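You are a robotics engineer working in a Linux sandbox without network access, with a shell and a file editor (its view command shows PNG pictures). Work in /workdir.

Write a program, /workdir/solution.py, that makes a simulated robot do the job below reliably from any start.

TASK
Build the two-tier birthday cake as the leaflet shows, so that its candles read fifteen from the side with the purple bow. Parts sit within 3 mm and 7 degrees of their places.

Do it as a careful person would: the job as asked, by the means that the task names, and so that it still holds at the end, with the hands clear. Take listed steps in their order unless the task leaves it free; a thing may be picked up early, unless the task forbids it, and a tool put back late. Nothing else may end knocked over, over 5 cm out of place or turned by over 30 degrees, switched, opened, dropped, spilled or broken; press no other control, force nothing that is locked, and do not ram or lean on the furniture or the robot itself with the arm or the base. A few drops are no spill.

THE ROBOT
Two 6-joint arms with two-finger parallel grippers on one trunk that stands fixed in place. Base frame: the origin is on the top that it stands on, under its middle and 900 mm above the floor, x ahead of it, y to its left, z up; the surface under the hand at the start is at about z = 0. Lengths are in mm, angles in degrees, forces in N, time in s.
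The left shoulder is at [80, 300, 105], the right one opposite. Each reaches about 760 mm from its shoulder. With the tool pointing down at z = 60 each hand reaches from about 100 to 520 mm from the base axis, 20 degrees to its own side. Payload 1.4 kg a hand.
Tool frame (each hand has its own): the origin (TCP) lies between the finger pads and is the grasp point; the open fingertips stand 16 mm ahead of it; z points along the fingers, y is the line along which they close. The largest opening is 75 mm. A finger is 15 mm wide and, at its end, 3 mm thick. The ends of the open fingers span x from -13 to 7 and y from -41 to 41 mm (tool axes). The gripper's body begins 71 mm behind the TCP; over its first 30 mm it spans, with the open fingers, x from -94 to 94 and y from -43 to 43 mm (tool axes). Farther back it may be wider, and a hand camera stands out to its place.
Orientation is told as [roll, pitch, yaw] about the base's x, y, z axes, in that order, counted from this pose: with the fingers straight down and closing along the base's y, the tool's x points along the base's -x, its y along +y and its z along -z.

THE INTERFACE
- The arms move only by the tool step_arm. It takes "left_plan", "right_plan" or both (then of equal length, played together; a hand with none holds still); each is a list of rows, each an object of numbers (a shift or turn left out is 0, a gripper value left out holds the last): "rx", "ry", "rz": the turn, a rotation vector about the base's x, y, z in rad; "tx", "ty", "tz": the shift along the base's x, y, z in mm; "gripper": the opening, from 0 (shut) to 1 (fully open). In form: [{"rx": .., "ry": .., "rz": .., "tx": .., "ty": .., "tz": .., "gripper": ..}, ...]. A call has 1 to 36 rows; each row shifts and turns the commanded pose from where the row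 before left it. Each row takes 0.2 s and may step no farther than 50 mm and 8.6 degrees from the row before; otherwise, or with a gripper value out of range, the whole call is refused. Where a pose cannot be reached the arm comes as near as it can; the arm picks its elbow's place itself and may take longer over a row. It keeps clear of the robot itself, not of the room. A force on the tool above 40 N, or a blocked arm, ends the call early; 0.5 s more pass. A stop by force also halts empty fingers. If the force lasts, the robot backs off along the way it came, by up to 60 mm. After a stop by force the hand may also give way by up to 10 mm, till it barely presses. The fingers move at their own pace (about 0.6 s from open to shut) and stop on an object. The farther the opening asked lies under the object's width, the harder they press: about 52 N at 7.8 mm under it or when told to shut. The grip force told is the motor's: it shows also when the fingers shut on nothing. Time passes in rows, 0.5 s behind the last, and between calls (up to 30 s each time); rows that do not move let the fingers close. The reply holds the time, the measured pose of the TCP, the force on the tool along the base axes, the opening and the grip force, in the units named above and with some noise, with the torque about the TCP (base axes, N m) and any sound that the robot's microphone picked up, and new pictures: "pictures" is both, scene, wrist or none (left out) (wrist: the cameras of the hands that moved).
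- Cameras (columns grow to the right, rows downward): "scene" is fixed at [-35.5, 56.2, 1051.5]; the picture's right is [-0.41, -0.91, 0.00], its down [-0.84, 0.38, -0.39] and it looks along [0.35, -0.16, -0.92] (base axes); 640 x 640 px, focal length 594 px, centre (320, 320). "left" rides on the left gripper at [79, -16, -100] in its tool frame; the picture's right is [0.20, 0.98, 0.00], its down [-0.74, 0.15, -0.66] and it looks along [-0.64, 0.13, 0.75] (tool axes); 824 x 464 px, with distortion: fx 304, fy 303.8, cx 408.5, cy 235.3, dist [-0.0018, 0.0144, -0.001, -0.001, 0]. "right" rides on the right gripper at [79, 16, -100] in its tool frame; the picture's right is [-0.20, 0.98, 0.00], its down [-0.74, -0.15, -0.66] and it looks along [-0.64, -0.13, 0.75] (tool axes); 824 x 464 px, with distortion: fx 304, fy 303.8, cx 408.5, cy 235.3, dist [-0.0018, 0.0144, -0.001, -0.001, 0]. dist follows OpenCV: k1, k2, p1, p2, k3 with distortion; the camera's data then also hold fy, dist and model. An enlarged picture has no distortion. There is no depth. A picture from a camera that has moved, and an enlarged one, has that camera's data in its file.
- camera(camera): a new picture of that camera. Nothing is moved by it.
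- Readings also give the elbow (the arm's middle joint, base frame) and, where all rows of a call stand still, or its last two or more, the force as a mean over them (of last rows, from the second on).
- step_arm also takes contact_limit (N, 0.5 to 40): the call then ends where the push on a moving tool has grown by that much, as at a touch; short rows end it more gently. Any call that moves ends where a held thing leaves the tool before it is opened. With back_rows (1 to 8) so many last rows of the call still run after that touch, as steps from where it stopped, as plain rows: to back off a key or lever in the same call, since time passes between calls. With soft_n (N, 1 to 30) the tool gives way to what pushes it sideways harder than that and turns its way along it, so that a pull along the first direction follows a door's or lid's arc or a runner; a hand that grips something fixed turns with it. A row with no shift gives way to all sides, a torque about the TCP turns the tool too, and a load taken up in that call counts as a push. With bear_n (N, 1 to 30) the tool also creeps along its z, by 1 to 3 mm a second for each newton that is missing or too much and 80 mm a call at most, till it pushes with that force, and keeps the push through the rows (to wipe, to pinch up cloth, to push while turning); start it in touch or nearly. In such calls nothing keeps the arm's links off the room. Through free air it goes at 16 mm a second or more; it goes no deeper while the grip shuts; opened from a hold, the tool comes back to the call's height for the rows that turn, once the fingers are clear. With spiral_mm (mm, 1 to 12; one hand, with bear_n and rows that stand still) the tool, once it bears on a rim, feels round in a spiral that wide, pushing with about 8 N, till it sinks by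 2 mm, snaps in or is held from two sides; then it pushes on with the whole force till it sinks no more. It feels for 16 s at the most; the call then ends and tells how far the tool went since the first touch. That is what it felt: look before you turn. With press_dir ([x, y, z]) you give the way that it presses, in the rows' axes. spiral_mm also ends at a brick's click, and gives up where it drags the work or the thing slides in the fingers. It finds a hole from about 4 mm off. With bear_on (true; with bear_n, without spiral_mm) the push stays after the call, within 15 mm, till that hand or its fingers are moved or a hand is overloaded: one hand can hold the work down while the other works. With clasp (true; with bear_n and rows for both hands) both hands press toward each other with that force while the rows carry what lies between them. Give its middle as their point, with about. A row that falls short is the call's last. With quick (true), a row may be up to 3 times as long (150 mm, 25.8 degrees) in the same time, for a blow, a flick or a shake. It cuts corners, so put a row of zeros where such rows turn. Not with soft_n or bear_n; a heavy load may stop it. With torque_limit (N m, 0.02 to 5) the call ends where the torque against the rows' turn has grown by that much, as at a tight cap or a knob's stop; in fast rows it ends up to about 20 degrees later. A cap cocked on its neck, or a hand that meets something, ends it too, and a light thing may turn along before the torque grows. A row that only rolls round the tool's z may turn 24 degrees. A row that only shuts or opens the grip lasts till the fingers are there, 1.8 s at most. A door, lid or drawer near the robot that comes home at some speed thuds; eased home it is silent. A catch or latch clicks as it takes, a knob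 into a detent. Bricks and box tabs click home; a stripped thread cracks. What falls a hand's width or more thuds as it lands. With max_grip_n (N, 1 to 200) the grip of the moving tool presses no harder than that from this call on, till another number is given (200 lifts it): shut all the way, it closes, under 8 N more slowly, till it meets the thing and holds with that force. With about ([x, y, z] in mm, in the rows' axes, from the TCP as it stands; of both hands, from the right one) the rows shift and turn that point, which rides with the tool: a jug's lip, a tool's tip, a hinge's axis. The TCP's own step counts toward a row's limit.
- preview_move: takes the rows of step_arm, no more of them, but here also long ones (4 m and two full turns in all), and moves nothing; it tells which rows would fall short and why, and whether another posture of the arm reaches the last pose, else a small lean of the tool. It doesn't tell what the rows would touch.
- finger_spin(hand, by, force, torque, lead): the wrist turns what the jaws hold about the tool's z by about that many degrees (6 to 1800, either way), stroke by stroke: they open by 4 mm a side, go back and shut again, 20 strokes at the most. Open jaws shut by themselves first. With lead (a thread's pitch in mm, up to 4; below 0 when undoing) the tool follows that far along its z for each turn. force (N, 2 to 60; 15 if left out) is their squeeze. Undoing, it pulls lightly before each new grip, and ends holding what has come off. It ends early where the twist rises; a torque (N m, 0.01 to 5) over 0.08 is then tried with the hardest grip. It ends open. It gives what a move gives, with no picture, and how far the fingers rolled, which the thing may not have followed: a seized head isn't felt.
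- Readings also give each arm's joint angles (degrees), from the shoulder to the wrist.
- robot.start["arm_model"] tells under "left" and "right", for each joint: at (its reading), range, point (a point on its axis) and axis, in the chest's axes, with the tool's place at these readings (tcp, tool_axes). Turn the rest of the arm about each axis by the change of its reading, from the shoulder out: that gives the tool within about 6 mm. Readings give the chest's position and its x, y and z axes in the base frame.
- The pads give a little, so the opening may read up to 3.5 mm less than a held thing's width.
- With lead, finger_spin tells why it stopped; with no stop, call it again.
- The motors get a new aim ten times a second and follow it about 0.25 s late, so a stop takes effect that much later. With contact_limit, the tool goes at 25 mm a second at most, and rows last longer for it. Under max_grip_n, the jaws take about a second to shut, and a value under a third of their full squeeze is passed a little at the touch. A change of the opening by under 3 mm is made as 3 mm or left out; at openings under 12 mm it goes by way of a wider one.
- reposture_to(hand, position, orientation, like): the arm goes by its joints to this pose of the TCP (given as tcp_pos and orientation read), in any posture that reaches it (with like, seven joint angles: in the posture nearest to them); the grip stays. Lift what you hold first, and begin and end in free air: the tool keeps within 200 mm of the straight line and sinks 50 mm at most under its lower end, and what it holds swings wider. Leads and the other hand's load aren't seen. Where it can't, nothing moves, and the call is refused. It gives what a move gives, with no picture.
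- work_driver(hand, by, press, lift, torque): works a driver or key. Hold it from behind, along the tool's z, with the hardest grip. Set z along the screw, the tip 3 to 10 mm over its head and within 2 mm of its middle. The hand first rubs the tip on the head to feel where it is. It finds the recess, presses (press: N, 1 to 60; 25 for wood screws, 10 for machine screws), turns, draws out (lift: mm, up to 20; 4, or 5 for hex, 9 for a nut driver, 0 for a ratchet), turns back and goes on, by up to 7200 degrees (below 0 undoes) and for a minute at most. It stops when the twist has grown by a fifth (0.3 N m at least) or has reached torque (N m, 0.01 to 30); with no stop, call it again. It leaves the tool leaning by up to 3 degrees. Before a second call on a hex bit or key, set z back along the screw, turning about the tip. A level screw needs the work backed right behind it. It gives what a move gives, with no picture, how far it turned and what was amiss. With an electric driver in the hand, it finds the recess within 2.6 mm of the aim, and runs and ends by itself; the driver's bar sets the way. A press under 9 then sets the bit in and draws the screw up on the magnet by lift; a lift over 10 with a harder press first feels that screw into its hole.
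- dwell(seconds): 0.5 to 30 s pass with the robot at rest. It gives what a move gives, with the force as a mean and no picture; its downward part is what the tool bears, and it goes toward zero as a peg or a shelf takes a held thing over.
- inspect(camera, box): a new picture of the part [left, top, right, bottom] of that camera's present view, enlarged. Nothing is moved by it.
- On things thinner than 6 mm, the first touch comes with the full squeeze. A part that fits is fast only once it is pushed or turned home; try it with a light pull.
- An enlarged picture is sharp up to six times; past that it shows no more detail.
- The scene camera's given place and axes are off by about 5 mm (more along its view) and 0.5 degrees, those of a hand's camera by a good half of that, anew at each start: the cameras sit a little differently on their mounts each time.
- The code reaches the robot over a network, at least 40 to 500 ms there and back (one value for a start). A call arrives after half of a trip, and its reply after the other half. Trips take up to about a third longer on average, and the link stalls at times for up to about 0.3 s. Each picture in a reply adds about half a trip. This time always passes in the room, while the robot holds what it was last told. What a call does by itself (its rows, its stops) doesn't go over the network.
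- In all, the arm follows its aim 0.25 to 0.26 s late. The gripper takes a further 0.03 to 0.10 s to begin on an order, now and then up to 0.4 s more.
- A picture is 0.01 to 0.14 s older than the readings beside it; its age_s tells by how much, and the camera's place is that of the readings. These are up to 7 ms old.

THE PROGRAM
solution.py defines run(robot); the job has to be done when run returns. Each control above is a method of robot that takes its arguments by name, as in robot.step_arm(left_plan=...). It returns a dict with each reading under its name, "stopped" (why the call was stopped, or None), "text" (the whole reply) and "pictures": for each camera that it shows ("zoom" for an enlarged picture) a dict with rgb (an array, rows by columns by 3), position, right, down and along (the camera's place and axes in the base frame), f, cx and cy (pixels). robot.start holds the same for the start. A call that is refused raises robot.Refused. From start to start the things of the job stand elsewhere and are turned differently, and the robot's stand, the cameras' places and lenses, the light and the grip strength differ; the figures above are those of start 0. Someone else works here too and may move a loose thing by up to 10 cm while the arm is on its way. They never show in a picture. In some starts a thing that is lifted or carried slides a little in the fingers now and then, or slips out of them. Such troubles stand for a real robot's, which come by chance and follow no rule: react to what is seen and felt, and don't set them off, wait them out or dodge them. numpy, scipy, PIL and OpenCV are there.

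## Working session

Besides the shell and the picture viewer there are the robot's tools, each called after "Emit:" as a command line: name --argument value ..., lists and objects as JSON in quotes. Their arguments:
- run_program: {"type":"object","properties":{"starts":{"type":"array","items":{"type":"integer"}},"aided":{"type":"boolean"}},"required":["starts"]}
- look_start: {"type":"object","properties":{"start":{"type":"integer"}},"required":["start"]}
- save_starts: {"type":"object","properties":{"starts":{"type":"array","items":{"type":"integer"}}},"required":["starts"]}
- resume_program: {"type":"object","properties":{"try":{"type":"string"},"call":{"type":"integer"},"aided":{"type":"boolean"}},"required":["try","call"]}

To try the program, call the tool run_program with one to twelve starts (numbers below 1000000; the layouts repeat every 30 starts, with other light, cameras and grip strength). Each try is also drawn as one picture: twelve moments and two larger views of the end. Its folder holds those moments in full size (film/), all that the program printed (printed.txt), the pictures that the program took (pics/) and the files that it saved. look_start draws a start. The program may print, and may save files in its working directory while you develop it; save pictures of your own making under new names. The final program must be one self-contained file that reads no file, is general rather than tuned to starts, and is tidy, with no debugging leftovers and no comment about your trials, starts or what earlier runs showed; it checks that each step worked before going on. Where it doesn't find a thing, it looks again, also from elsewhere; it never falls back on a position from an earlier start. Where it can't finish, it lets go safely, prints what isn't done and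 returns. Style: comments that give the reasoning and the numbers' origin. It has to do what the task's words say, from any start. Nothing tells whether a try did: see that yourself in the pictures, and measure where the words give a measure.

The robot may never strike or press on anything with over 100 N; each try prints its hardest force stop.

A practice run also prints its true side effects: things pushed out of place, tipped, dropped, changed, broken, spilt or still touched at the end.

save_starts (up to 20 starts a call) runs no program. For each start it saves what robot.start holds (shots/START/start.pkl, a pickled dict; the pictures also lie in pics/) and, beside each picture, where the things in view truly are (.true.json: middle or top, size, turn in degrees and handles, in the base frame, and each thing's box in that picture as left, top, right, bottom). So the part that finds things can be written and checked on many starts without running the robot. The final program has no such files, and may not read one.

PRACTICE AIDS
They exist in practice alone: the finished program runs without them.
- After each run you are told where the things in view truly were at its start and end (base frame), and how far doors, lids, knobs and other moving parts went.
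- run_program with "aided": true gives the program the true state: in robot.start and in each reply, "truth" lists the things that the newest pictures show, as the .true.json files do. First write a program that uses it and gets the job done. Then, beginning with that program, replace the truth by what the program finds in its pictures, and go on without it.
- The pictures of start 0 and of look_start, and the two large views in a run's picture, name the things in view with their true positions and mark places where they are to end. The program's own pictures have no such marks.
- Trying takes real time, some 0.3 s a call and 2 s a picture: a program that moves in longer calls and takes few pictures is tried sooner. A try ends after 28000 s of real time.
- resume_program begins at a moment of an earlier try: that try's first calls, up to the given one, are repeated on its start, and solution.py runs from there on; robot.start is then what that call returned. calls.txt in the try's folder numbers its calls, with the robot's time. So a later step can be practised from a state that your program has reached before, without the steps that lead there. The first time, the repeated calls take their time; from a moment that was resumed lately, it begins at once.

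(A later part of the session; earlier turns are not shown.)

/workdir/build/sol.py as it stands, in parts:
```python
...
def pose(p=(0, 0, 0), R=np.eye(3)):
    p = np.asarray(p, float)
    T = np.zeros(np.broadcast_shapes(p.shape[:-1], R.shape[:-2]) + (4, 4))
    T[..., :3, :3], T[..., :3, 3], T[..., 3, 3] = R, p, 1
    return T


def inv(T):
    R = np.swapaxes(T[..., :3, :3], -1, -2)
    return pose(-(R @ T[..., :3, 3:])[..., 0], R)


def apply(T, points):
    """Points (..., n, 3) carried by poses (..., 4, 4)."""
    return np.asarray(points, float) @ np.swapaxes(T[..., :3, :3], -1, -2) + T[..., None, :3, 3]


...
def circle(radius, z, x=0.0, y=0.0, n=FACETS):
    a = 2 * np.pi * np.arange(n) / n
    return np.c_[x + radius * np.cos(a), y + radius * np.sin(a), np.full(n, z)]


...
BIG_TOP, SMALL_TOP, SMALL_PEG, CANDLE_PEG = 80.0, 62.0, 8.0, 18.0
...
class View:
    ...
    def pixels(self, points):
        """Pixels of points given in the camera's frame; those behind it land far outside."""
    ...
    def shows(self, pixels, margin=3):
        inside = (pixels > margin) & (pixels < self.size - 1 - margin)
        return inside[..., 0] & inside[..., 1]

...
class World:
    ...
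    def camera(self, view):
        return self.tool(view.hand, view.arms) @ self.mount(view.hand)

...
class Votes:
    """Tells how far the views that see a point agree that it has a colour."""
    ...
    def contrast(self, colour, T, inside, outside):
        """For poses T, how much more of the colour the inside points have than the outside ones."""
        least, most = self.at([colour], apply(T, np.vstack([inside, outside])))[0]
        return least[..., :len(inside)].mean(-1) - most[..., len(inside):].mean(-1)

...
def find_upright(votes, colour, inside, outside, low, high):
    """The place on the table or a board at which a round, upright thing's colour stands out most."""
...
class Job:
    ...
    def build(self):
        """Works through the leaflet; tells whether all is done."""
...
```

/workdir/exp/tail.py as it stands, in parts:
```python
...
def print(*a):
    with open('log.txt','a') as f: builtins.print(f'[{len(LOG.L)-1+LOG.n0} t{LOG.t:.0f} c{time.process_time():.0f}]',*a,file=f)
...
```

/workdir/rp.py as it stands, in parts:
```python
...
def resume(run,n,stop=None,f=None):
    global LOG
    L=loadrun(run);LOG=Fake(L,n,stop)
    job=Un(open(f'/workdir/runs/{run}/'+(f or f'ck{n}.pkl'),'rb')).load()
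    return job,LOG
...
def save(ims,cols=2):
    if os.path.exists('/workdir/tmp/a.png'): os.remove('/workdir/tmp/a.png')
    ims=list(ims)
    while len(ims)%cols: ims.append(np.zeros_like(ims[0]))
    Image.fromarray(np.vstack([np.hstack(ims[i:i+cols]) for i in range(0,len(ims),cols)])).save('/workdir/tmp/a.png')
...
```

```bash
cd /workdir && cat src/a_geo.py && cat src/d_find.py
```

```text
"""Builds the two-tier birthday cake of the leaflet with two arms and their hand cameras.

Every thing has a shape model. One Kalman filter fits these models to their outlines in the
pictures and learns from the same fits how far the arms and cameras are off their readings.
A planner picks grips, hand-overs and paths that keep clear of all that was seen. Each part is
looked at before it is gripped, in the hand and in its place, and is fetched again if need be.

Lengths are in mm and angles in rad. A pose is a 4 x 4 matrix; a twist is (shift, turn).
"""
import collections
import contextlib
import functools
import itertools
import re

import cv2
import numpy as np
from scipy import ndimage
from scipy.sparse import csgraph
from scipy.spatial import ConvexHull
from scipy.spatial.transform import Rotation

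DEG = np.pi / 180
UP = np.array([0.0, 0.0, 1.0])
HANDS = ("left", "right")
SIDE = {"left": 1, "right": -1}
OTHER = {"left": "right", "right": "left"}


# ---------------------------------------------------------------- poses

def unit(v):
    v = np.asarray(v, float)
    return v / np.maximum(np.linalg.norm(v, axis=-1, keepdims=True), 1e-9)


def cross(a, b):
    """np.cross for 3-vectors without its overhead, which would rule the outline fits."""
    return a[..., [1, 2, 0]] * b[..., [2, 0, 1]] - a[..., [2, 0, 1]] * b[..., [1, 2, 0]]


def rot(axis, angle):
    """Rotation matrices about axis 0, 1 or 2."""
    angle = np.asarray(angle, float)
    i, j = (axis + 1) % 3, (axis + 2) % 3
    R = np.zeros(angle.shape + (3, 3))
    R[..., axis, axis] = 1
    R[..., i, i] = R[..., j, j] = np.cos(angle)
    R[..., j, i] = np.sin(angle)
    R[..., i, j] = -R[..., j, i]
    return R


def pose(p=(0, 0, 0), R=np.eye(3)):
    p = np.asarray(p, float)
    T = np.zeros(np.broadcast_shapes(p.shape[:-1], R.shape[:-2]) + (4, 4))
    T[..., :3, :3], T[..., :3, 3], T[..., 3, 3] = R, p, 1
    return T


def inv(T):
    R = np.swapaxes(T[..., :3, :3], -1, -2)
    return pose(-(R @ T[..., :3, 3:])[..., 0], R)


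def apply(T, points):
    """Points (..., n, 3) carried by poses (..., 4, 4)."""
    return np.asarray(points, float) @ np.swapaxes(T[..., :3, :3], -1, -2) + T[..., None, :3, 3]


def shifted(T, shift):
    return pose(shift) @ T


def from_twist(twist):
    return pose(twist[..., :3], Rotation.from_rotvec(twist[..., 3:]).as_matrix())


def to_twist(T):
    return np.concatenate([T[..., :3, 3], Rotation.from_matrix(T[..., :3, :3]).as_rotvec()], -1)


def frame(z, y):
    """Rotations with this z axis and with their y axis as near to y as may be."""
    z = unit(z)
    x = unit(cross(np.asarray(y, float), z))
    return np.stack(np.broadcast_arrays(x, cross(z, x), z), -1)


def angle_between(a, b):
    return np.arccos(np.clip((unit(a) * unit(b)).sum(-1), -1, 1))


def spread(n):
    """n directions spread evenly over the sphere (a Fibonacci spiral)."""
    z = 1 - (2 * np.arange(n) + 1) / n
    a = np.arange(n) * np.pi * (3 - np.sqrt(5))
    return np.c_[np.sqrt(1 - z * z) * np.cos(a), np.sqrt(1 - z * z) * np.sin(a), z]


# ---------------------------------------------------------------- kinematics
# The chain of robot.start["arm_model"] in closed form. The joints are, for both arms alike:
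# swing, shoulder, elbow, wrist pitch, wrist yaw, roll. The third reading is always 0.

BASE = {hand: np.array([60.0, 300.0 * SIDE[hand], 0.0]) for hand in HANDS}
SHOULDER_OUT, SHOULDER_UP, UPPER_ARM, WRIST_LINK = 20.0, 105.0, 264.0, 74.0
FOREARM, FOREARM_BEND = np.hypot(245.0, 60.0), np.arctan2(60.0, 245.0)
WRIST_TO_TCP = np.array([44.1, 0.0, 166.0])
TOOL_DOWN = np.diag([-1.0, 1.0, -1.0])
JOINT_MIN = np.array([-145, -88, 16, -88, -88, -118]) * DEG
JOINT_MAX = np.array([145, 118, 175, 88, 88, 118]) * DEG

# The hand cameras' nominal poses in the tool frame, from the data sheet.
CAMERA = {hand: pose((78.6, -16.35 * s, -100), frame((-0.643, 0.1333 * s, 0.754), (-0.738, 0.153 * s, -0.657)))
          for hand, s in SIDE.items()}


def chain(hand, q):
    """The tool's pose and the places of shoulder, elbow, wrist pitch joint and wrist."""
    q = np.asarray(q, float)
    bend = q[..., 1] + q[..., 2] - FOREARM_BEND
    pitch = np.pi - q[..., 1] - q[..., 2] - q[..., 3]
    zero = np.zeros_like(pitch)
    out = np.stack([zero + SHOULDER_OUT, UPPER_ARM * np.sin(q[..., 1]), FOREARM * np.sin(bend),
                    WRIST_LINK * np.sin(pitch)], -1).cumsum(-1)
    high = np.stack([zero + SHOULDER_UP, UPPER_ARM * np.cos(q[..., 1]), FOREARM * np.cos(bend),
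                     -WRIST_LINK * np.cos(pitch)], -1).cumsum(-1)
    points = BASE[hand] + np.stack([out * np.cos(q[..., :1]), out * np.sin(q[..., :1]), high], -1)
    R = rot(2, q[..., 0]) @ rot(1, -pitch) @ rot(0, q[..., 4]) @ rot(2, q[..., 5]) @ TOOL_DOWN
    return pose(points[..., 3, :] + R @ WRIST_TO_TCP, R), points


def forward(hand, q):
    return chain(hand, q)[0]


def inverse(hand, T):
    """Joint angles for tool poses. Out of reach, the elbow comes out beyond its limit."""
    R = T[..., :3, :3]
    wrist = T[..., :3, 3] - R @ WRIST_TO_TCP - BASE[hand]
    swing = np.arctan2(wrist[..., 1], wrist[..., 0])
    M = rot(2, -swing) @ R @ TOOL_DOWN
    yaw = np.arcsin(np.clip(-M[..., 1, 2], -1, 1))
    roll = np.arctan2(M[..., 1, 0], M[..., 1, 1])
    pitch = np.arctan2(-M[..., 0, 2], M[..., 2, 2])
    out = np.hypot(wrist[..., 0], wrist[..., 1]) - SHOULDER_OUT - WRIST_LINK * np.sin(pitch)
    high = wrist[..., 2] - SHOULDER_UP + WRIST_LINK * np.cos(pitch)
    cosine = (out ** 2 + high ** 2 - UPPER_ARM ** 2 - FOREARM ** 2) / (2 * UPPER_ARM * FOREARM)
    fold = np.arccos(np.clip(cosine, -1, 1))
    shoulder = np.arctan2(out, high) - np.arctan2(FOREARM * np.sin(fold), UPPER_ARM + FOREARM * np.cos(fold))
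    elbow = fold + FOREARM_BEND
    return np.stack([swing, shoulder, elbow, np.pi - pitch - shoulder - elbow, yaw, roll], -1)


def joint_twists(hand, q, T):
    """6 x 6: the twist, in the axes and about the origin of pose T, of a turn of each joint."""
    tool, points = chain(hand, q)
    swing = rot(2, q[0])
    yaw_axis = (swing @ rot(1, q[1] + q[2] + q[3] - np.pi))[:, 0]
    axes = np.array([UP, swing[:, 1], swing[:, 1], swing[:, 1], yaw_axis, -tool[:3, 2]])
    through = np.vstack([BASE[hand], points, points[3]])
    return np.hstack([cross(axes, T[:3, 3] - through) @ T[:3, :3], axes @ T[:3, :3]]).T


def weight_torques(q, load):
    """Rough torques (N m) of the arm's weight and a load (kg) at the TCP, one for each joint.

    The masses are guesses for an arm of this size: the filter fits each joint's give to them.
    """
    tool, points = chain("left", q)
    middles = (points[..., :-1, :] + points[..., 1:, :]) / 2
    gripper = tool[..., :3, 3] - tool[..., :3, :3] @ np.array([39.0, 0.0, 106.0])
    centres = np.concatenate([middles, gripper[..., None, :], tool[..., None, :3, 3]], -2)
    masses = np.array([1.3, 1.0, 0.45, 0.9, load])
    swing = rot(2, q[..., 0])
    yaw_axis = (swing @ rot(1, q[..., 1] + q[..., 2] + q[..., 3] - np.pi))[..., 0]
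    torques = np.zeros(q.shape)
    for k in range(4):
        moment = masses[k:] @ (centres[..., k:, :] - points[..., k:k + 1, :])
        torques[..., k + 1] = (cross(moment, -UP) * (yaw_axis if k == 3 else swing[..., 1])).sum(-1)
    return torques * 9.81e-3
# ---------------------------------------------------------------- finding things

ON_TABLE = (8, 8, 0.2, 0.1, 0.1, 4)     # the doubt about a flat thing just found: it cannot tip or float


def spot_big_cake(world, view):
    """The large cake in the camera's frame, up to quarter turns, from the holes in its top."""
    pink = likeness(cv2.GaussianBlur(view.rgb, (0, 0), 0.7) / view.cast, "pink") > 0.5
    contours, tree = cv2.findContours(pink.astype(np.uint8), cv2.RETR_CCOMP, cv2.CHAIN_APPROX_NONE)
    spots = []
    for contour, links in zip(contours, tree[0] if contours else ()):
        if links[3] >= 0 and len(contour) > 12:
            centre, (short, long_), _ = cv2.fitEllipse(contour)
            if short > 0.25 * long_ and abs(cv2.contourArea(contour) / (np.pi * short * long_ / 4) - 1) < 0.1:
                spots.append(centre)
    if len(spots) < 6:
        return None
    camera, rays = world.camera(view), view.rays(spots)
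    down = rays @ camera[:3, :3].T
    rays, down = rays[down[:, 2] < -0.1], down[down[:, 2] < -0.1]
    on_top = (camera[:3, 3] + down * ((BIG_TOP - camera[2, 3]) / down[:, 2:])) @ (1, 1j, 0)
    holes = np.array([(x, y, BIG_TOP) for x, y in PILLAR_HOLES + sum(ROSE_HOLES.values(), [])])
    model, best = holes @ (1, 1j, 0), None
    # Any two spots may be neighbouring pillar holes; the other holes have to bear that out.
    for a, b in itertools.permutations(on_top, 2):
        turn = (b - a) / (model[1] - model[0])
        if 0.75 < abs(turn) < 1.3:
            apart = np.abs((a + (model - model[0]) * turn)[:, None] - on_top)
            cost = np.minimum(apart.min(1), 14).sum()
            if (apart.min(1) < 14).sum() >= 6 and (best is None or cost < best[0]):
                best = cost, apart.min(1) < 14, apart.argmin(1), a - model[0] * turn, np.angle(turn)
    if best is None:
        return None
    _, found, match, centre, yaw = best
    start = to_twist(inv(camera) @ pose((centre.real, centre.imag, 0), rot(2, yaw)))
    _, turn, shift = cv2.solvePnP(holes[found], rays[match[found], :2].copy(), np.eye(3), None,
                                  start[3:].copy(), start[:3].copy(), True)
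    T = from_twist(np.r_[shift.ravel(), turn.ravel()])
    seen = apply(T, holes[found])
    return T if np.abs(seen / seen[:, 2:] - rays[match[found]]).max() * view.f[0] < 2 else None


def quarter_turn_nearest(T, like):
    return T @ pose(R=rot(2, np.round(to_twist(inv(T) @ like)[5] / (np.pi / 2)) * np.pi / 2))


def upright(T):
    return pose((T[0, 3], T[1, 3], 0), rot(2, np.arctan2(T[1, 0] - T[0, 1], T[0, 0] + T[1, 1])))


class Votes:
    """Tells how far the views that see a point agree that it has a colour."""

    def __init__(self, world, views):
        self.views = []
        boards = world.named(*BOARDS.values())
        for view in views:
            camera = world.camera(view)
            # The depth of the known solids, with and without the boards, at every sixth pixel.
            coarse = np.stack(np.meshgrid(*(np.arange(0, n + 5, 6) for n in view.size)), -1)
            rays = unit(view.rays(coarse)) @ camera[:3, :3].T
            depth, other = (np.minimum(solids.first_hit(camera[:3, 3], rays, 2), 5000).reshape(coarse.shape[:2])
                            for solids in (world.blockers(view), world.blockers(view, boards)))
            # The cakes, the leaflet and the arms have the parts' colours too: a vote for a point
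            # in front of them counts little.
            worth = np.where(other < np.minimum(depth + 1, 5000), 0.15, 1)
            self.views.append((view, camera.astype(np.float32), np.dstack([depth, worth]).astype(np.float32)))

    def at(self, colours, points):
        """For each colour the least and the most share at the points.

        Half a view is added that doubts the colour, or grants it: where little is seen, neither
        a part nor free space is believed.
        """
        flat = points.reshape(-1, points.shape[-2], 3).astype(np.float32)
        sums = np.zeros((len(colours), 2) + flat.shape[:2], np.float32)
        for view, camera, known in self.views:
            local = (flat - camera[:3, 3]) @ camera[:3, :3]
            pixels = view.pixels(local)
            shown = view.shows(pixels)
            if not shown.any():
                continue
            distance = np.sqrt(np.einsum("ijk,ijk->ij", local, local))
            depth, worth = cv2.split(cv2.remap(known, pixels / 6, None, cv2.INTER_NEAREST))
            shown &= distance < depth + 6
            weight, worth, rgb = np.minimum(1, 450 / distance[shown]), worth[shown], view.colours(pixels)[shown]
            for (ayes, total), colour in zip(sums, colours):
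                like = likeness(rgb, colour)
                ayes[shown] += weight * like * worth
                total[shown] += weight * (1 - like * (1 - worth))
        return [((ayes + np.float32([0, 0.25])[:, None, None]) / (total + 0.5)).reshape((2,) + points.shape[:-1])
                for ayes, total in sums]

    def contrast(self, colour, T, inside, outside):
        """For poses T, how much more of the colour the inside points have than the outside ones."""
        least, most = self.at([colour], apply(T, np.vstack([inside, outside])))[0]
        return least[..., :len(inside)].mean(-1) - most[..., len(inside):].mean(-1)

    def blobs(self, colours, low, high, cell, size):
        """For each colour the middles of its blobs of about this size in a box, the clearest first."""
        cells = np.stack(np.meshgrid(*(np.arange(a, b + 0.01, cell, dtype=np.float32) for a, b in zip(low, high)),
                                     indexing="ij"), -1)
        found = {}
        for colour, (least, most) in zip(colours, self.at(colours, cells)):
            clear = (ndimage.gaussian_filter(least, size / 5 / cell) - 0.7 * ndimage.gaussian_filter(most, 0.8 * size / cell))
            peaks = (clear == ndimage.maximum_filter(clear, int(1.5 * size / cell))) & (clear > 0.08)
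            found[colour] = cells[peaks][np.argsort(-clear[peaks])].astype(float)
        return found


def find_flat(votes, colour, rim, xs, ys):
    """The level pose, facing the robot within 25 degrees, that has the colour just inside a rim."""
    inward = unit(rim.mean(0) - rim)
    best, steps = np.zeros(3), (xs, ys, np.arange(-24, 25, 8))
    for _ in range(2):
        tries = best + np.stack(np.meshgrid(*steps), -1).reshape(-1, 3)
        T = pose(tries * (1, 1, 0), rot(2, np.pi + tries[:, 2] * DEG))
        merit = votes.contrast(colour, T, rim + 14 * inward, rim - 14 * inward)
        best, steps = tries[merit.argmax()], (np.arange(-15, 16, 3), np.arange(-15, 16, 3), np.arange(-6, 6.1, 1.5))
    return T[merit.argmax()], merit.max()


def recalibrate(world, fits):
    """Learns all anew from earlier fits: the arms' errors are too large for one linear step."""
    for thing in world.things:
        world.reset(thing, upright(thing.T), (30, 30, 0.2, 0.1, 0.1, 8))
    world.forget_arms()
    for view, thing, T in fits:
        world.measure(view, thing, T)


def find_landmarks(world, views):
    """Finds the large cake, the boards and the leaflet and, from their looks, the arms' errors."""
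    spotted = [(view, T) for view in views for T in [spot_big_cake(world, view)] if T is not None]
    if not spotted:
        return None
    places = np.array([(world.camera(view) @ T)[:3, 3] for view, T in spotted])
    view, T = spotted[np.linalg.norm(places - np.median(places, axis=0), axis=1).argmin()]
    cake = world.add(BIG_CAKE, upright(world.camera(view) @ T), ON_TABLE)
    expected = [world.seen_from(view, cake)[0] for view, _ in spotted]
    fits = [(view, cake, quarter_turn_nearest(T, near)) for (view, T), near in zip(spotted, expected)
            if np.linalg.norm(T[:3, 3] - near[:3, 3]) < 120]
    for _ in range(2):
        recalibrate(world, fits)

    votes = Votes(world, views)
    plank = border([(140, -130, 10), (140, 130, 10), (-140, 130, 10), (-140, -130, 10)], 45)
    searches = [(BOARDS[hand], "wood", plank, np.arange(160, 600, 20), SIDE[hand] * np.arange(60, 600, 20))
                for hand in HANDS]
    searches.append((LEAFLET, "white", border(PAGE, 60), np.arange(400, 700, 20), np.arange(-450, 250, 20)))
    for shape, *search in searches:
        T, merit = find_flat(votes, *search)
        if merit > 0.25:
            world.add(shape, T, ON_TABLE)
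    for _ in range(2):
        fitted = {(view, thing) for view, thing, _ in fits}
        for view, thing in itertools.product(views, world.things):
            lines = None if (view, thing) in fitted else world.measure(view, thing, need=0.6)
            if lines is not None and lines.share >= 0.6:
                fits.append((view, thing, lines.T))
        recalibrate(world, fits)
    return cake


# Points on the four corners of the bow's loops, above and below the ribbon that runs all round.
BOW = np.array([(101.5 * np.cos(a * DEG), 101.5 * np.sin(a * DEG), z) for z in (26, 42) for a in (-12, -9, 9, 12)])


def bow_shares(world, views, cake):
    """For each quarter turn of the large cake, how purple the bow's place is and how well it is seen."""
    points = apply(cake.T @ pose(R=rot(2, np.arange(4) * np.pi / 2)), BOW)
    outward, purple, seen = unit((points - cake.T[:3, 3]) * (1, 1, 0)), np.zeros(4), np.zeros(4)
    for view in views:
        camera = world.camera(view)
        pixels = view.pixels(apply(inv(camera), points))
        free = ~world.blockers(view, [cake]).hide(camera[:3, 3], points.reshape(-1, 3), 3).reshape(4, -1)
        weight = view.shows(pixels) * free * np.clip(3 * (unit(camera[:3, 3] - points) * outward).sum(-1) - 0.3, 0, 1)
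        purple += (weight * likeness(view.colours(pixels), "purple")).reshape(4, 2, -1).mean(2).min(1)
        seen += weight.mean(1)
    return purple / (seen + 0.05), seen


def find_upright(votes, colour, inside, outside, low, high):
    """The place on the table or a board at which a round, upright thing's colour stands out most."""
    best, steps = np.zeros(3), [np.arange(a, b + 1, 12) for a, b in zip(low, high)]
    for _ in range(2):
        tries = best + np.stack(np.meshgrid(*steps), -1).reshape(-1, 3)
        merit = votes.contrast(colour, pose(tries), inside, outside)
        best, steps = tries[merit.argmax()], [np.arange(-12, 13, 2)] * 2 + [np.arange(-6, 7, 3) * (high[2] > low[2])]
    return pose(best), merit.max()


def find_bottle(world, views):
    """The open bottle is clear: only its label, 90 to 135 mm up, shows where it stands."""
    T, merit = find_upright(Votes(world, views), "label", np.vstack([circle(22, z, n=8) for z in (100, 120)]),
                            np.vstack([circle(46, z, n=8) for z in (100, 120)]), (400, -100, 0), (760, 640, 0))
    return world.add(BOTTLE, T, ON_TABLE) if merit > 0.17 else None


def find_small_cake(world, views, low, high):
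    """Finds the small cake by its pink top, and its turn by the two dark slots in that."""
    votes = Votes(world, views)
    T, merit = find_upright(votes, "pink", circle(47, SMALL_TOP - 3, n=12), circle(64, SMALL_TOP + 1, n=12), low, high)
    if merit < 0.25:
        return None
    slots = np.array([(x, y + k, SMALL_TOP) for x, y in SLOTS.values() for k in (-3, 0, 3)])
    near = np.stack(np.meshgrid([-3, 0, 3], [-3, 0, 3], [-3, 0, 3]), -1).reshape(-1, 1, 3)
    tries = (shifted(T, near) @ pose(R=rot(2, np.arange(0, 360, 4) * DEG))).reshape(-1, 4, 4)
    beside = np.vstack([slots + (k, 0, 0) for k in (-8, 8)])
    cake = world.add(SMALL_CAKE, tries[votes.contrast("icing", tries, beside, slots).argmax()], (3, 3, 3, 1, 1, 4))
    if line_up(world, views, cake)[0] > 0.5:
        return cake
    world.remove(cake)
    return None


def colour_merit(votes, supports, shape, T):
    """For poses T, how far the shape's colours lie inside it and not round it.

    A hundredth is taken off for each mm, beyond the models' roughness, that it floats or sinks in.
    """
    corners = apply(T, shape.corners[::max(1, len(shape.corners) // 30)])
    gap = corners[..., 2].min(-1)
    unrest = np.maximum(-gap - 3, 0) + np.maximum(np.minimum(gap, supports.gap(corners, 0).min(-1)) - 4, 0)
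    return np.mean([votes.contrast(colour, T, *points) for colour, points in shape.samples.items()], axis=0) - 0.01 * unrest


def guesses(world, votes, supports, shape, blob, likely):
    """A few unlike poses near a blob that suit the shape's colours."""
    merit = functools.partial(colour_merit, votes, supports, shape)
    turns = frame(spread(80), (0.36, 0.48, 0.8))
    if not shape.round:
        turns = np.concatenate([turns[::3] @ rot(2, a) for a in np.arange(0, 360, 45) * DEG])
    heights = next(iter(shape.samples.values()))[0][:, 2]
    anchors, centre = np.arange(0, np.ptp(heights) - 10, 16), (heights.min() + heights.max()) / 2

    def tries_with(turns):
        return np.concatenate([pose(blob, turns) @ pose((0, 0, -z)) for z in anchors + centre - anchors.mean()])

    def improved(T, turn):
        for size in (1, 0.7, 0.4):
            twists = world.rng.standard_normal((80, 6)) * size * np.r_[3, 3, 5, turn, turn, 1.5 * turn]
            near = np.concatenate([T[None], shape.moved(T, twists)])
            T = near[merit(near).argmax()]
        return T

    tries = tries_with(turns)
    merits = merit(tries)
    best, found = merits.max(), []
    while len(found) < 3 and merits.max() > max(0.1, best - 0.2):
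        T = tries[merits.argmax()]
        apart = angle_between(tries[:, :3, 2], T[:3, 2])
        merits[np.maximum(apart, angle_between(tries[:, :3, 0], T[:3, 0]) * (not shape.round)) < 50 * DEG] = 0
        found.append(improved(T, 10 * DEG))
    if found:
        # Most parts look much the same upside down.
        found.append(found[0] @ pose((0, 0, 2 * centre), rot(0, np.pi)))
        tries = tries_with(likely)
        found.append(improved(tries[merit(tries).argmax()], 0))
    return found


def line_up(world, views, thing):
    """Moves a roughly known thing onto its outlines in several views at once; learns nothing yet.

    Gives the share of its outline that is found there, and the fit in each view.
    """
    ranked = []
    for view in views:
        T, _, spread_ = world.seen_from(view, thing)
        lines = world.lines(view, thing, T, spread_)
        if lines is not None:
            ranked.append((lines.count / lines.whole / np.linalg.norm(T[:3, 3]), view, lines))
    ranked = sorted(ranked, key=lambda r: -r[0])[:6]
    if not ranked:
        return 0, []
    doubt = world.P[thing.index, thing.index].copy()
    thing.T = thing.shape.moved(thing.T, search([r[2] for r in ranked], np.zeros(6), doubt, world.rng))
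    sets = [world.lines(view, thing, world.seen_from(view, thing)[0], doubt / 9) for _, view, _ in ranked]
    thing.T = thing.shape.moved(thing.T, search([s for s in sets if s is not None], np.zeros(6), doubt / 9, world.rng))
    world.reset(thing, thing.T, (0.7, 1.5))
    fits = [(view, lines) for _, view, _ in ranked for lines in [world.fit(view, thing)] if lines is not None]
    world.P[thing.index, thing.index] = doubt
    # As with the votes, a doubting half view is added.
    return sum(lines.share for _, lines in fits) / (len(fits) + 0.5), fits


TABLE = (70, -660, 6), (740, 580, 100)      # the box in which loose things can lie within reach
SURE = 0.92          # a score that true finds nearly always reach, and wrong ones nearly never


def is_free(solids, shape, T):
    """Whether a shape's top part lies clear of the solids: its lower end may stick in a hole."""
    return (solids.gap(apply(T, next(iter(shape.samples.values()))[0]), 0) < 0).mean() < 0.35


def find_parts(world, views, wanted, low, high, likely, ghosts=()):
    """Looks for these shapes in a box and adds those that it finds, one for each entry at most.

    likely: the turns that a part most likely has. ghosts: points where a close look found none.
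    """
    def tested(shape, T):
        # The colours tell least about where a part lies along its own axis.
        thing = world.add(shape, T, (3, 3, 7, 8, 8, 8))
        share = line_up(world, views, thing)[0]
        world.remove(thing)
        return share + colour_merit(votes, known, shape, thing.T[None])[0] / 2, shape, thing.T

    def rank(fit):
        """Of two good fits the one with a likely turn comes first."""
        return fit[0] + 0.1 * (np.abs(likely - fit[2][:3, :3]).max((1, 2)).min() < 0.2)

    colours = {shape: next(iter(shape.samples)) for shape in wanted}
    blobs, added = Votes(world, views).blobs(list(set(colours.values())), low, high, 6, 20), []
    for colour in dict.fromkeys(colours.values()):
        shapes = [shape for shape in wanted if colours[shape] == colour]
        votes, known, found, sure = Votes(world, views), Solids.join(world.solids()), [], []
        for blob in blobs[colour][:8 + 3 * len(shapes)]:
            if len(sure) == len(shapes) or Solids.join([known] + sure).gap(blob[None], 0)[0] < 2:
                continue
            here = [tested(shape, T) for shape in dict.fromkeys(shapes) for T in guesses(world, votes, known, shape, blob, likely)]
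            # The search is a random one: going on from the best fit often finds a better.
            for _ in range(3):
                here += [tested(shape, T) for score, shape, T in sorted(here, key=rank)[-1:] if score > 0.5]
            found += here
            sure += [shape.solids.at(T) for score, shape, T in sorted(here, key=rank)[-1:]
                     if score > SURE and is_free(Solids.join([known] + sure), shape, T)]
        for score, shape, T in sorted(found, key=rank, reverse=True):
            doubted = any(np.linalg.norm((T @ shape.middle)[:3, 3] - ghost) < 25 for ghost in ghosts)
            if score > (SURE if doubted else 0.6) and shape in shapes and is_free(Solids.join(world.solids()), shape, T):
                shapes.remove(shape)
                added.append(world.add(shape, T, (2, 5)))
                added[-1].score = score
    return added
```

```bash
cd /workdir && cat rp.py && cat tmp/sm.py && cat tmp/gs.py && grep -v "  see" runs/026_start30/log.txt | sed -n '1,200p' | cut -c1-170 | tail -50
```

```text
# replay helpers: run the present code against the logged replies of a run
from dv import *
import sol
_t=open('/workdir/exp/tail.py').read()
_t=_t.split('_measure=')[0].replace('def print','def print_')
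_t=_t.replace(",BOTTLE_CAP)",")")
exec(_t)
class End(Exception): pass
class Fake:
    class Refused(Exception): pass
    def __init__(s,L,n,stop=None): s.L=L;s.n=n;s.start=L[0][2];s.stop=stop;s.truth=[]
    def __getattr__(s,name):
        if name.startswith('__'): raise AttributeError(name)
        def f(**k):
            s.n+=1
            if s.n>=len(s.L) or (s.stop and s.n>s.stop): raise End
            n,kk,r=s.L[s.n]
            if n!=name or ('pictures' in kk)!=('pictures' in k): raise End(f'diverged at {s.n}: {n} {name}')
            if r['pictures']: s.truth=r.get('truth',[])
            return r
        return f
def resume(run,n,stop=None,f=None):
    global LOG
    L=loadrun(run);LOG=Fake(L,n,stop)
    job=Un(open(f'/workdir/runs/{run}/'+(f or f'ck{n}.pkl'),'rb')).load()
    return job,LOG
def show(w,view,things,s=1.5):
    im=None
    for t in things:
        l=w.fit(view,t)
        if l is not None: im=draw(view,l,im,s);print(t.shape.name,'share %.2f n%d/%d'%(l.share,l.count,l.whole),(l.twist*[1,1,1,57,57,57]).round(1))
        else: print(t.shape.name,'none')
    return im if im is not None else draw(view,None,None,s)
def save(ims,cols=2):
    if os.path.exists('/workdir/tmp/a.png'): os.remove('/workdir/tmp/a.png')
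    ims=list(ims)
    while len(ims)%cols: ims.append(np.zeros_like(ims[0]))
    Image.fromarray(np.vstack([np.hstack(ims[i:i+cols]) for i in range(0,len(ims),cols)])).save('/workdir/tmp/a.png')
def stateat(L,n):
    st={}
    for _,k,r in L[:n+1]:
        if 'left_tcp_pos' in r:
            for h in HANDS:
                q=inverse(h,tool_reading(r,h));tr=np.zeros(6)
                if h in st: tr=np.clip(st[h].travel+(q-st[h].q)/(.5*DEG),-1,1)
                st[h]=ArmState(q,tr,r[h+'_gripper_width'])
    return st
def scaled(shape,M):
    ms=[]
    for m in shape.marks:
        k=Mark(m.points@M,m.colour,True,m.rough)
        if (k.outward*m.outward).sum()<0: k.outward=-k.outward
        ms.append(k)
    s=Shape(shape.name,[Piece(p.corners@M,p.colour,p.rough) for p in shape.pieces],ms);s.middle=shape.middle
    return s
def fitscale(w,v,t,d,ratios,others=(1,),sp=(1.5,1.5,1.5,2,2,2)):
    out=[];P=w.P.copy();w.loosen(t,sp);e=cross(d,UP)
    for r in ratios:
        for o in others:
            t.shape=scaled(SMALL_CAKE,np.eye(3)-(1-r)*np.outer(d,d)-(1-o)*np.outer(e,e));l=w.fit(v,t)
            if l is not None:
                res=np.sqrt(np.average(np.minimum(l.edges**2,2)))
                out.append((round(l.share,2),round(r,3),o,l))
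    t.shape=SMALL_CAKE;w.P=P
    return sorted(out,key=lambda x:-x[0])
import sys;sys.path.insert(0,'/workdir')
import os;os.environ.setdefault('SRC','src_bak_026')
from rp import *
import rp
run,ck,stop,frm=sys.argv[1],int(sys.argv[2]),int(sys.argv[3]),int(sys.argv[4])
job,LOG=resume(run,ck,stop)
_sj=Arm.shift_joints;F=[None]
_fi=Fitting.__init__
def fi(self,*a): _fi(self,*a);F[0]=self
Fitting.__init__=fi
def off():
    f=F[0];d=steps_of(np.array([f.seat@f.turn,f.world.where(f.thing)]))[0];return f"tip {d[:3].round(1)} rot {(d[3:]/DEG).round(1)}"
def sj(self,c):
    r=_sj(self,c)
    if LOG.n>=frm and F[0]: print(LOG.n,'want',(c/DEG).round(2),'short',(r/DEG).round(2),off())
    return r
Arm.shift_joints=sj
_g=Lookout.gauge
def g(self,t,*a,**k):
    b=off() if F[0] else '';r=_g(self,t,*a,**k)
    if LOG.n>=frm and F[0]: print(LOG.n,'GAUGE',b,'->',off(),r)
    return r
Lookout.gauge=g
try: job.build()
except End as e: print('end',e,LOG.n)
import pickle,glob,sys
for run in sorted(sum([glob.glob(f'runs/{p}*') for p in sys.argv[1:]],[])):
    try: L=pickle.load(open(run+'/log.pkl','rb'))
    except Exception as e: continue
    out=[];on=0
    for i,(n,k,r) in enumerate(L):
        rows=k.get('right_plan',[])
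        g=[round(x['gripper']*75,1) for x in rows if 'gripper' in x]
        if k.get('max_grip_n',99)<20: on=7
        if on and 'right_gripper_width' in r:
            on-=1
            mv=max([abs(x.get('tz',0)) for x in rows]+[0])>.5
            out.append(f"{'|' if on==6 else ''}{'d' if n=='dwell' else '^' if mv else ''}{g[0] if g else ''}{'L%g'%k['max_grip_n'] if 'max_grip_n' in k else ''}({r['right_gripper_width']},{r['right_finger_force']}){'!' if r['stopped'] else ''}")
    if out: print(run[5:],' '.join(out)[:330])
[221 t443 c71] gauge w (0s)
[226 t450 c71] shut (22.9, 22.4) (0s)
[231 t455 c72] refind 0.66 (0s)
[231 t455 c72] gauge w (1s)
[231 t455 c72] plan_held pillar right cost 0.5 w25 z89 lean 41 at None (0s)
[235 t468 c72] change_side True (0s)
[237 t470 c73] gauge w doubt 0.34 (0s)
[241 t473 c74] refind 0.68 (1s)
[241 t473 c74] gauge w doubt 0.33 (1s)
[242 t476 c74] poke (array([-0.5, -1.9, -3. ]), [-1.9, -0.2, 1.0]) (0s)
[248 t480 c74] gauge w doubt 0.36 (0s)
[249 t482 c74] poke (array([-0. , -2. , -4.5]), [-0.9, 0.1, 1.6]) (0s)
[257 t489 c74] gauge w doubt 0.61 (0s)
[257 t489 c74] let go [-1.4  0.1 -3.1] [1.1, 0.6, 2.6]
[263 t495 c74] sits pillar True [-0.2  0.3 -0.3] tilt 0.5 
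[263 t495 c74] sits pillar True [-0.2  0.3 -0.3] tilt 0.5 
[263 t495 c74] sits pillar True [-0.2  0.3 -0.3] tilt 0.5 
[263 t495 c74] checkpoint 263
[263 t495 c75] plan_pick small cake right cost 3.6 w12 z86 lean 30 at None from [ 335. -387.   23.] tilt 1 (1s)
[279 t523 c76] shut (9.4, 33.3) (0s)
[281 t524 c76] SETBACK the right arm stopped: stopped in row 1 (right hand): the held thing left the tool; the commanded pose is now the measured one
[281 t524 c76] the right arm stopped: stopped in row 1 (right hand): the held thing left the tool; the commanded pose is now the measured one
[282 t525 c76] SETBACK the right arm stopped: stopped in row 3 (right hand): the held thing left the tool; the commanded pose is now the measured one
[282 t525 c76] checkpoint 282
[282 t525 c76] plan_held small cake right cost 0.5 w11 z85 lean 31 at None (0s)
[287 t536 c76] change_side True (0s)
[287 t536 c76] SETBACK the small cake has slipped out
[287 t536 c76] the small cake has slipped out
[306 t582 c77] find_missing [] (0s)
[331 t644 c79] find_missing [] (0s)
[424 t883 c85] find_missing [] (2s)
[424 t883 c85] seek small cake (9s)
[424 t883 c85] checkpoint 424
[528 t1154 c91] find_missing [] (2s)
[528 t1154 c91] checkpoint 528
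[631 t1409 c98] find_missing [('small cake', 1.0, [305, -381, 74], 2)] (2s)
[631 t1409 c98] Traceback (most recent call last):
  File "solution.py", line 2661, in run
    else: _run(LOG)
          ~~~~^^^^^
  File "solution.py", line 2551, in run
    done = job.build()
  File "solution.py", line 2530, in build
    self.fill(places)
    ~~~~~~~~~^^^^^^^^
  File "solution.py", line 2647, in fill
    if LOG.t>T_CAP: raise TimeoutError('time cap')
                    ^^^^^^^^^^^^^^^^^^^^^^^^^^^^^^
TimeoutError: time cap
```

```bash
cd /workdir && cat > tmp/fsc.py <<'E'
import sys;sys.path.insert(0,'/workdir')
import os;os.environ.setdefault('SRC','src_bak_026')
from rp import *
import rp,sol
job,LOG=resume('026_start30',424,528)
def fsc(world,views,low,high):
    votes=Votes(world,views)
    print('box',low,high,len(views))
    T,merit=find_upright(votes,"pink",circle(47,SMALL_TOP-3,n=12),circle(64,SMALL_TOP+1,n=12),low,high)
    print('best',T[:3,3],merit)
    for z in (18,21,24,27):
        T=pose((305,-381,z));print(z,votes.contrast('pink',T[None],circle(47,SMALL_TOP-3,n=12),circle(64,SMALL_TOP+1,n=12)))
    print([(t.shape.name,t.T[:3,3].round(),t.hand) for t in world.things])
    ims=[]
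    for v in views:
        c=world.camera(v);p=v.pixels(apply(inv(c),np.array([[305,-381,100.]])))
        if v.shows(p)[0]:
            im=v.rgb.copy()
            for q in v.pixels(apply(inv(c),circle(56,SMALL_TOP+23,n=40)+(305,-381,0))): cv2.circle(im,(int(q[0]),int(q[1])),1,(0,255,0),-1)
            ims.append(cv2.resize(im,None,fx=.5,fy=.5,interpolation=cv2.INTER_AREA))
    save(ims[:9],3)
    r=_f(world,views,low,high);print(r);raise End
_f=sol.find_small_cake;sol.find_small_cake=fsc
try: job.build()
except End as e: print('end',e,LOG.n)
E
python3 tmp/fsc.py
```

```text
box (70, -660, 0) (740, 580, 24) 22
best [ 310. -382.   12.] 0.5847385
18 [0.48]
21 [0.46]
24 [0.42]
27 [0.34]
[('large cake', array([272., -94.,  -0.]), None), ('trimmings board', array([418., 205.,  -0.]), None), ('tier board', array([ 290., -407.,   -0.]), None), ('leaflet', array([ 547., -169.,    0.]), None), ('bottle', array([676., 260.,   0.]), None), ('candle 1', array([ 189., -322.,   11.]), None), ('candle 5', array([ 189., -397.,   11.]), None), ('yellow rose', array([513.,  59.,  -2.]), None), ('yellow rose', array([436.,  -2., -18.]), None), ('red rose', array([403., 295.,   9.]), None), ('red rose', array([403., 209.,  10.]), None), ('pillar', array([ 305., -125.,   48.]), None), ('pillar', array([303., -61.,  47.]), None), ('pillar', array([240., -63.,  48.]), None), ('pillar', array([ 241., -126.,   47.]), None), ('crown', array([ 146., -431.,    7.]), None)]
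None
end  528
```

View /workdir/tmp/a.png

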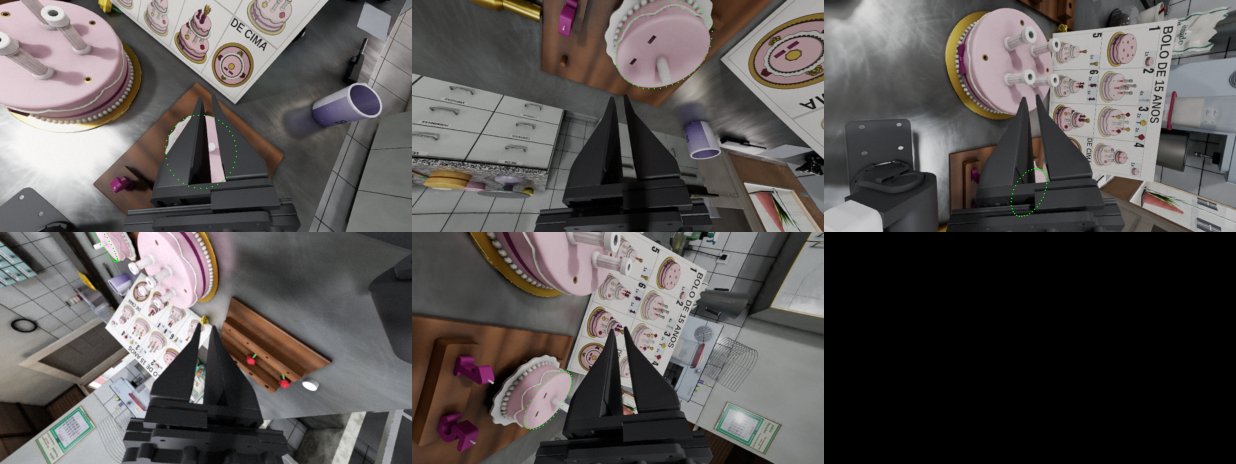

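```bash
cd /workdir && cat exp/x6.py | head -60; python3 tmp/gs.py 024 025 026 | cut -c1-260
```

```text
SURVEY.pop('left')
# each stage: ask, limit, extra readings
Q=[[(15.5,200,0),(10.9,200,2),(0,1,2),(None,4,1),(None,9.5,2)],
   [(14.4,200,0),(8.5,1.5,3),(None,4.5,1),(None,9.5,2)],
   [(14.4,200,0),(10.6,1.5,2),(0,1.5,2),(None,4.5,1),(None,9.5,2)],
   [(15.5,200,0),(10.5,200,3),(8.5,1,2),(None,4,1),(None,9.5,2)]]
def _run(robot):
    s=int(os.getcwd().split('start')[-1]);rng=np.random.default_rng(s)
    Lookout.find_bow=Lookout.cover=Lookout.find_missing=lambda *a:None
    job=Job(robot);job.eyes.survey();w=job.world;rig=job.rig;sm=w.named(SMALL_CAKE)[0];g=Grips.of(SMALL_CAKE);h='right';arm=job.arms[h]
    lean=np.degrees(np.arccos(-g.T[:,0,2,2]))
    p=best_grip(sm,h,g,pick_costs(w,h,sm,g,sm.T)+np.where(np.abs(lean-30)<1,0,50)[:,None]+20*(((sm.T@g.T)[...,0,2])<0.3));print(fplan(p))
    def tool(b,y=0): return sm.T@p.grip@pose((0,y,-b))
    rig.go(h,w.readings_for(h,tool(BACK)),26,[UNSEEN.at(pose((0,0,-30)))])
    W=np.diag([1,1,.7,25,25,25])
    for k in range(N):
        if k%5==0:
            arm.slide(tool(BACK/2),26);w.loosen(sm,(2,2,.3,.2,.2,2));job.eyes.look(h,sm)
        y=rng.uniform(-.7,.7);arm.slide(tool(0,y));arm.settle(tool(0,y),np.zeros(3),W,1.5,2)
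        t='';least=99
        try:
            for ask,most,n in Q[s%len(Q)]:
                t+=f" |{'' if ask is None else ask},{most}"
                for i in range(n+1):
                    try: arm.send(np.zeros((1,6)),None if i else ask,**({} if i else dict(max_grip_n=most)))
                    finally: t+=f' {arm.state.width}/{arm.squeeze:.1f}';least=min(least,arm.state.width)
        except Setback as e: t+=' !'
        print('SHUT',t)
        with contextlib.suppress(Setback): arm.send(np.zeros((3,6)),24,max_grip_n=200)
        if least<8.2: break
    arm.slide(tool(BACK));print('end')
N=10
024_start123 |6.4L5(67.1,5.1) (66.7,4.1) (66.7,4.7) (67.1,4.3) (67.1,4.8) ^(52.6,0.1)! 75.0L200(74.9,0.0) |6.4L7(67.1,4.7) (67.1,5.0) (67.1,5.3) (67.1,5.5) (67.1,6.0) ^(52.6,0.1)! 75.0L200(74.5,0.0) |6.4L7(18.7,3.9) (16.4,6.5) (16.4,7.0) (16.4,7.1) (16.4,6.7) 
024_start127 |6.4L5(65.2,9.0) (59.8,20.4) (55.8,7.1) (55.4,6.2) (55.4,6.4) ^(55.4,6.0) (55.4,5.8) |6.4L7(63.4,13.5) (58.3,21.1) (57.6,4.4) (57.6,4.0) (57.6,3.9) ^(57.6,4.3) (57.6,3.8) |6.4L7(64.1,8.8) (61.2,3.9) (60.5,3.4) (59.8,2.8) (59.8,2.2) ^(60.1,4.4) (31
026_start30 |8.5L5(11.2,6.2) d(10.7,2.6) |L9.5(9.1,20.9) d(9.4,33.3) ^(9.6,3.7)! (9.4,3.0)! ^(9.1,0.0) ^(9.1,0.1) (9.1,0.1)
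026_start35 |8.5L5(11.5,3.8) d(9.4,5.1) |L9.5(9.4,5.5) d(9.4,4.9) ^(9.4,4.0) (9.4,4.0) (9.4,4.3) (9.4,4.5) (9.4,4.0) |8.5L5(10.4,2.3) d(10.4,2.0) |L9.5(10.1,7.4) d(9.7,5.8) ^(9.7,5.9) (9.7,6.2) ^(9.7,5.4) (9.7,6.1) (9.7,5.5)
```

```bash
cd /workdir && ls runs | awk -F_ '{print $1}' | uniq -c | tail -12; grep -h SHUT runs/025_start15[4-7]/log.txt 2>/dev/null | cut -c1-200 | head -24; python3 tmp/gs.py 021 022 023 | cut -c1-230 | head -30
```

```text
     12 015
     12 016
     12 017
      6 018
     12 019
     12 020
      8 021
      2 022
      1 023
     10 024
     12 025
      2 026
[46 t120 c16] SHUT u12.5 ask 54.8: ! 65.7/4.5 64.0/0.0 61.2/0.1 58.1/0.1 55.1/0.0 (55.1/0.0) (55.1/0.0)
[73 t173 c16] SHUT u12.5 ask 54.8:  68.0/0.1! 64.6/2.8! 60.2/3.3! 57.8/3.4! 54.7/5.8 (54.7/5.3) (54.7/5.6)
[100 t214 c17] SHUT u11 ask 56.3:  69.2/1.5! 65.9/0.0! 62.9/0.1! 59.5/0.2! 56.2/0.2 (56.8/3.4)! (50.5/22.2)
[128 t262 c17] SHUT u9.5 ask 57.8:  71.1/0.0 67.1/0.5! 64.0/5.3! 60.6/3.4! 57.8/5.4 (57.4/3.4) (57.6/3.4)
[157 t319 c18] SHUT u12.5 ask 54.8:  68.0/0.0 64.8/3.5! 62.1/3.7! 57.8/5.6! 54.5/5.8 (54.3/5.6) (54.3/5.1)
[47 t112 c15] SHUT u12.5 ask 54.4: ! 66.5/2.8! 62.1/9.2! 61.2/0.0! 56.1/10.3 55.0/10.1 (54.7/9.3) (54.7/9.7)
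[72 t151 c16] SHUT u12.5 ask 54.4: ! 66.9/0.1! 63.7/10.5! 61.2/3.5! 55.9/7.9! 54.5/2.1 (55.0/4.3) (55.0/3.8)
[97 t189 c16] SHUT u11 ask 55.9:  69.0/0.0! 65.3/1.5 63.2/13.3! 59.6/2.0! 55.0/3.7 (55.0/4.1) (55.0/4.2)
[132 t241 c17] SHUT u9.5 ask 57.4:  69.9/0.3 66.9/0.6 64.9/0.8! 60.0/3.0! 57.7/0.4 (57.3/0.2) (57.5/1.0)
[160 t290 c17] SHUT u12.5 ask 54.4:  66.7/0.1! 64.2/0.0! 61.0/0.0! 59.8/12.2! 53.8/8.3 (53.4/5.8) (53.4/5.3)
[45 t110 c14] SHUT u12.5 ask 51.2:  64.5/3.6 61.2/4.6! 58.2/3.2! 55.5/3.6! 51.6/4.0 (51.6/4.5) (51.6/5.2)
[70 t142 c14] SHUT u12.5 ask 51.2:  64.5/2.4! 60.3/4.5! 57.6/3.4! 54.9/4.3! 51.9/3.9 (52.2/6.0) (52.2/5.9)
[91 t170 c14] SHUT u11 ask 52.7:  66.0/0.4 62.4/2.7! 59.1/0.4! 53.4/5.4! 53.4/3.6! (53.1/4.6) (53.1/4.8)
[116 t207 c15] SHUT u9.5 ask 54.2:  67.2/0.8 62.7/2.6! 60.3/4.5! 57.0/3.6! 54.0/6.1 (54.0/5.3) (54.0/5.5)
[143 t246 c16] SHUT u12.5 ask 51.2:  64.2/1.1! 59.7/3.0! 57.3/2.9! 54.9/3.7! 51.6/4.6 (51.9/4.1) (51.9/4.1)
[48 t135 c15] SHUT u14.5 ask 51.9: ! 62.6/5.1! 61.6/4.3! 58.3/4.8 55.4/6.2! 51.8/7.9 (51.7/6.6) (51.8/7.1)
[73 t176 c15] SHUT u14.5 ask 51.9:  65.2/3.3! 61.0/4.3 58.5/4.0 55.6/6.0! 52.6/4.6 (52.4/3.8) (52.4/3.8)
[93 t216 c16] SHUT u12.5 ask 53.9:  66.6/0.0 63.5/0.1! 60.1/2.6! 56.9/4.1 54.5/5.1 (54.4/4.5) (54.4/3.8)
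[112 t256 c16] SHUT u11 ask 55.4:  68.8/0.0 64.6/0.1 61.7/0.1 59.2/3.1! 54.7/4.1 (54.7/3.3) (54.7/4.0)
[137 t306 c17] SHUT u14.5 ask 51.9:  65.0/0.1! 61.4/1.7! 58.0/4.0 55.4/4.1! 52.6/5.5 (52.6/5.1) (52.6/5.4)
021_start120 |0.0L1(8.8,3.0) (8.8,2.8) (8.8,2.6) |L4(9.0,2.9) (9.0,3.3) |L9.5(8.5,7.3) (8.2,6.4) (8.2,6.8) 24.0L200(24.2,0.0) ^(24.2,0.0) 15.5L200(15.2,0.1) 10.9L200(11.2,0.1) |0.0L1(8.8,2.0) (8.8,2.0) (8.8,2.2) |L4(8.8,2.2) (8.8,
021_start121 |8.5L1.5(11.0,4.0) (11.3,3.3) (11.3,3.6) (11.3,3.7) |L4.5(11.3,3.5) (11.3,3.7) |L9.5(10.7,7.1) (10.4,5.9) (10.4,5.8) 24.0L200(24.4,0.1) ^(24.4,0.1) 14.4L200(14.5,0.1) |8.5L1.5(11.0,2.0) (11.0,2.0) (11.0,1.3) (11.0,2.0
021_start123 |8.5L1(10.9,0.3) (10.9,0.4) (10.9,0.5) |L4(9.4,21.4) (12.1,0.0)! 24.0L200(24.2,0.1) ^(24.2,0.2) 15.5L200(15.2,0.1) 10.5L200(10.1,0.4) (10.1,0.3) |8.5L1(9.8,0.1)! 24.0L200(24.2,0.2) (24.2,0.1) 15.5L200(15.2,0.0) 10.5L2
021_start124 |0.0L1(8.9,20.9) (7.4,4.1) (7.8,5.3) |L4(7.8,5.7) (7.8,5.7) |L9.5(7.8,5.8) (7.8,6.3) (7.8,6.4) 24.0L200(23.8,0.1) ^(23.8,0.1)
021_start125 |8.5L1.5(10.4,4.1) (10.4,3.4) (10.4,4.3) (10.4,3.6) |L4.5(10.4,4.8) (10.4,4.7) |L9.5(9.7,7.2) (9.7,6.7) (9.7,6.1) 24.0L200(23.6,0.0) (23.6,0.2) 14.4L200(14.6,0.1) |8.5L1.5(11.6,4.8) (11.2,3.3) (11.2,3.3) (11.2,3.7) |L
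021_start126 |10.6L1.5(11.5,4.6) (11.5,4.6) (11.5,3.7) |0.0L1.5(11.5,4.7) (11.5,3.7) (11.5,3.5) |L4.5(11.5,3.5) (11.5,3.4) |L9.5(9.7,39.9) (9.4,7.9) (9.4,7.8) 24.0L200(24.5,0.0) ^(24.5,0.1) ^(24.5,0.0) 14.4L200(14.4,0.1) |10.6L1.5
021_start127 |8.5L1(11.2,3.6) (11.2,4.3) (11.2,4.2) |L4(11.2,3.9) (11.2,3.8) |L9.5(10.4,7.4) (10.1,5.4) (10.1,5.4) 24.0L200(24.1,0.1) ^(24.1,0.2) ^(24.1,0.1) 15.5L200(15.1,0.0) |8.5L1(8.6,17.9) (9.4,7.4)! 24.0L200(24.5,0.0) ^(24.5
021_start130 |10.6L1.5(11.4,4.1)! 24.0L200(24.2,0.0) ^(24.2,0.0) ^(24.2,0.1) 14.4L200(14.2,0.0) |10.6L1.5(11.2,34.8) (8.6,58.1)! 24.0L200(24.2,0.1) ^(24.2,0.1) 14.4L200(14.2,0.1) |10.6L1.5(10.2,0.0) (10.2,0.0) (10.2,0.0) |0.0L1.5(
```

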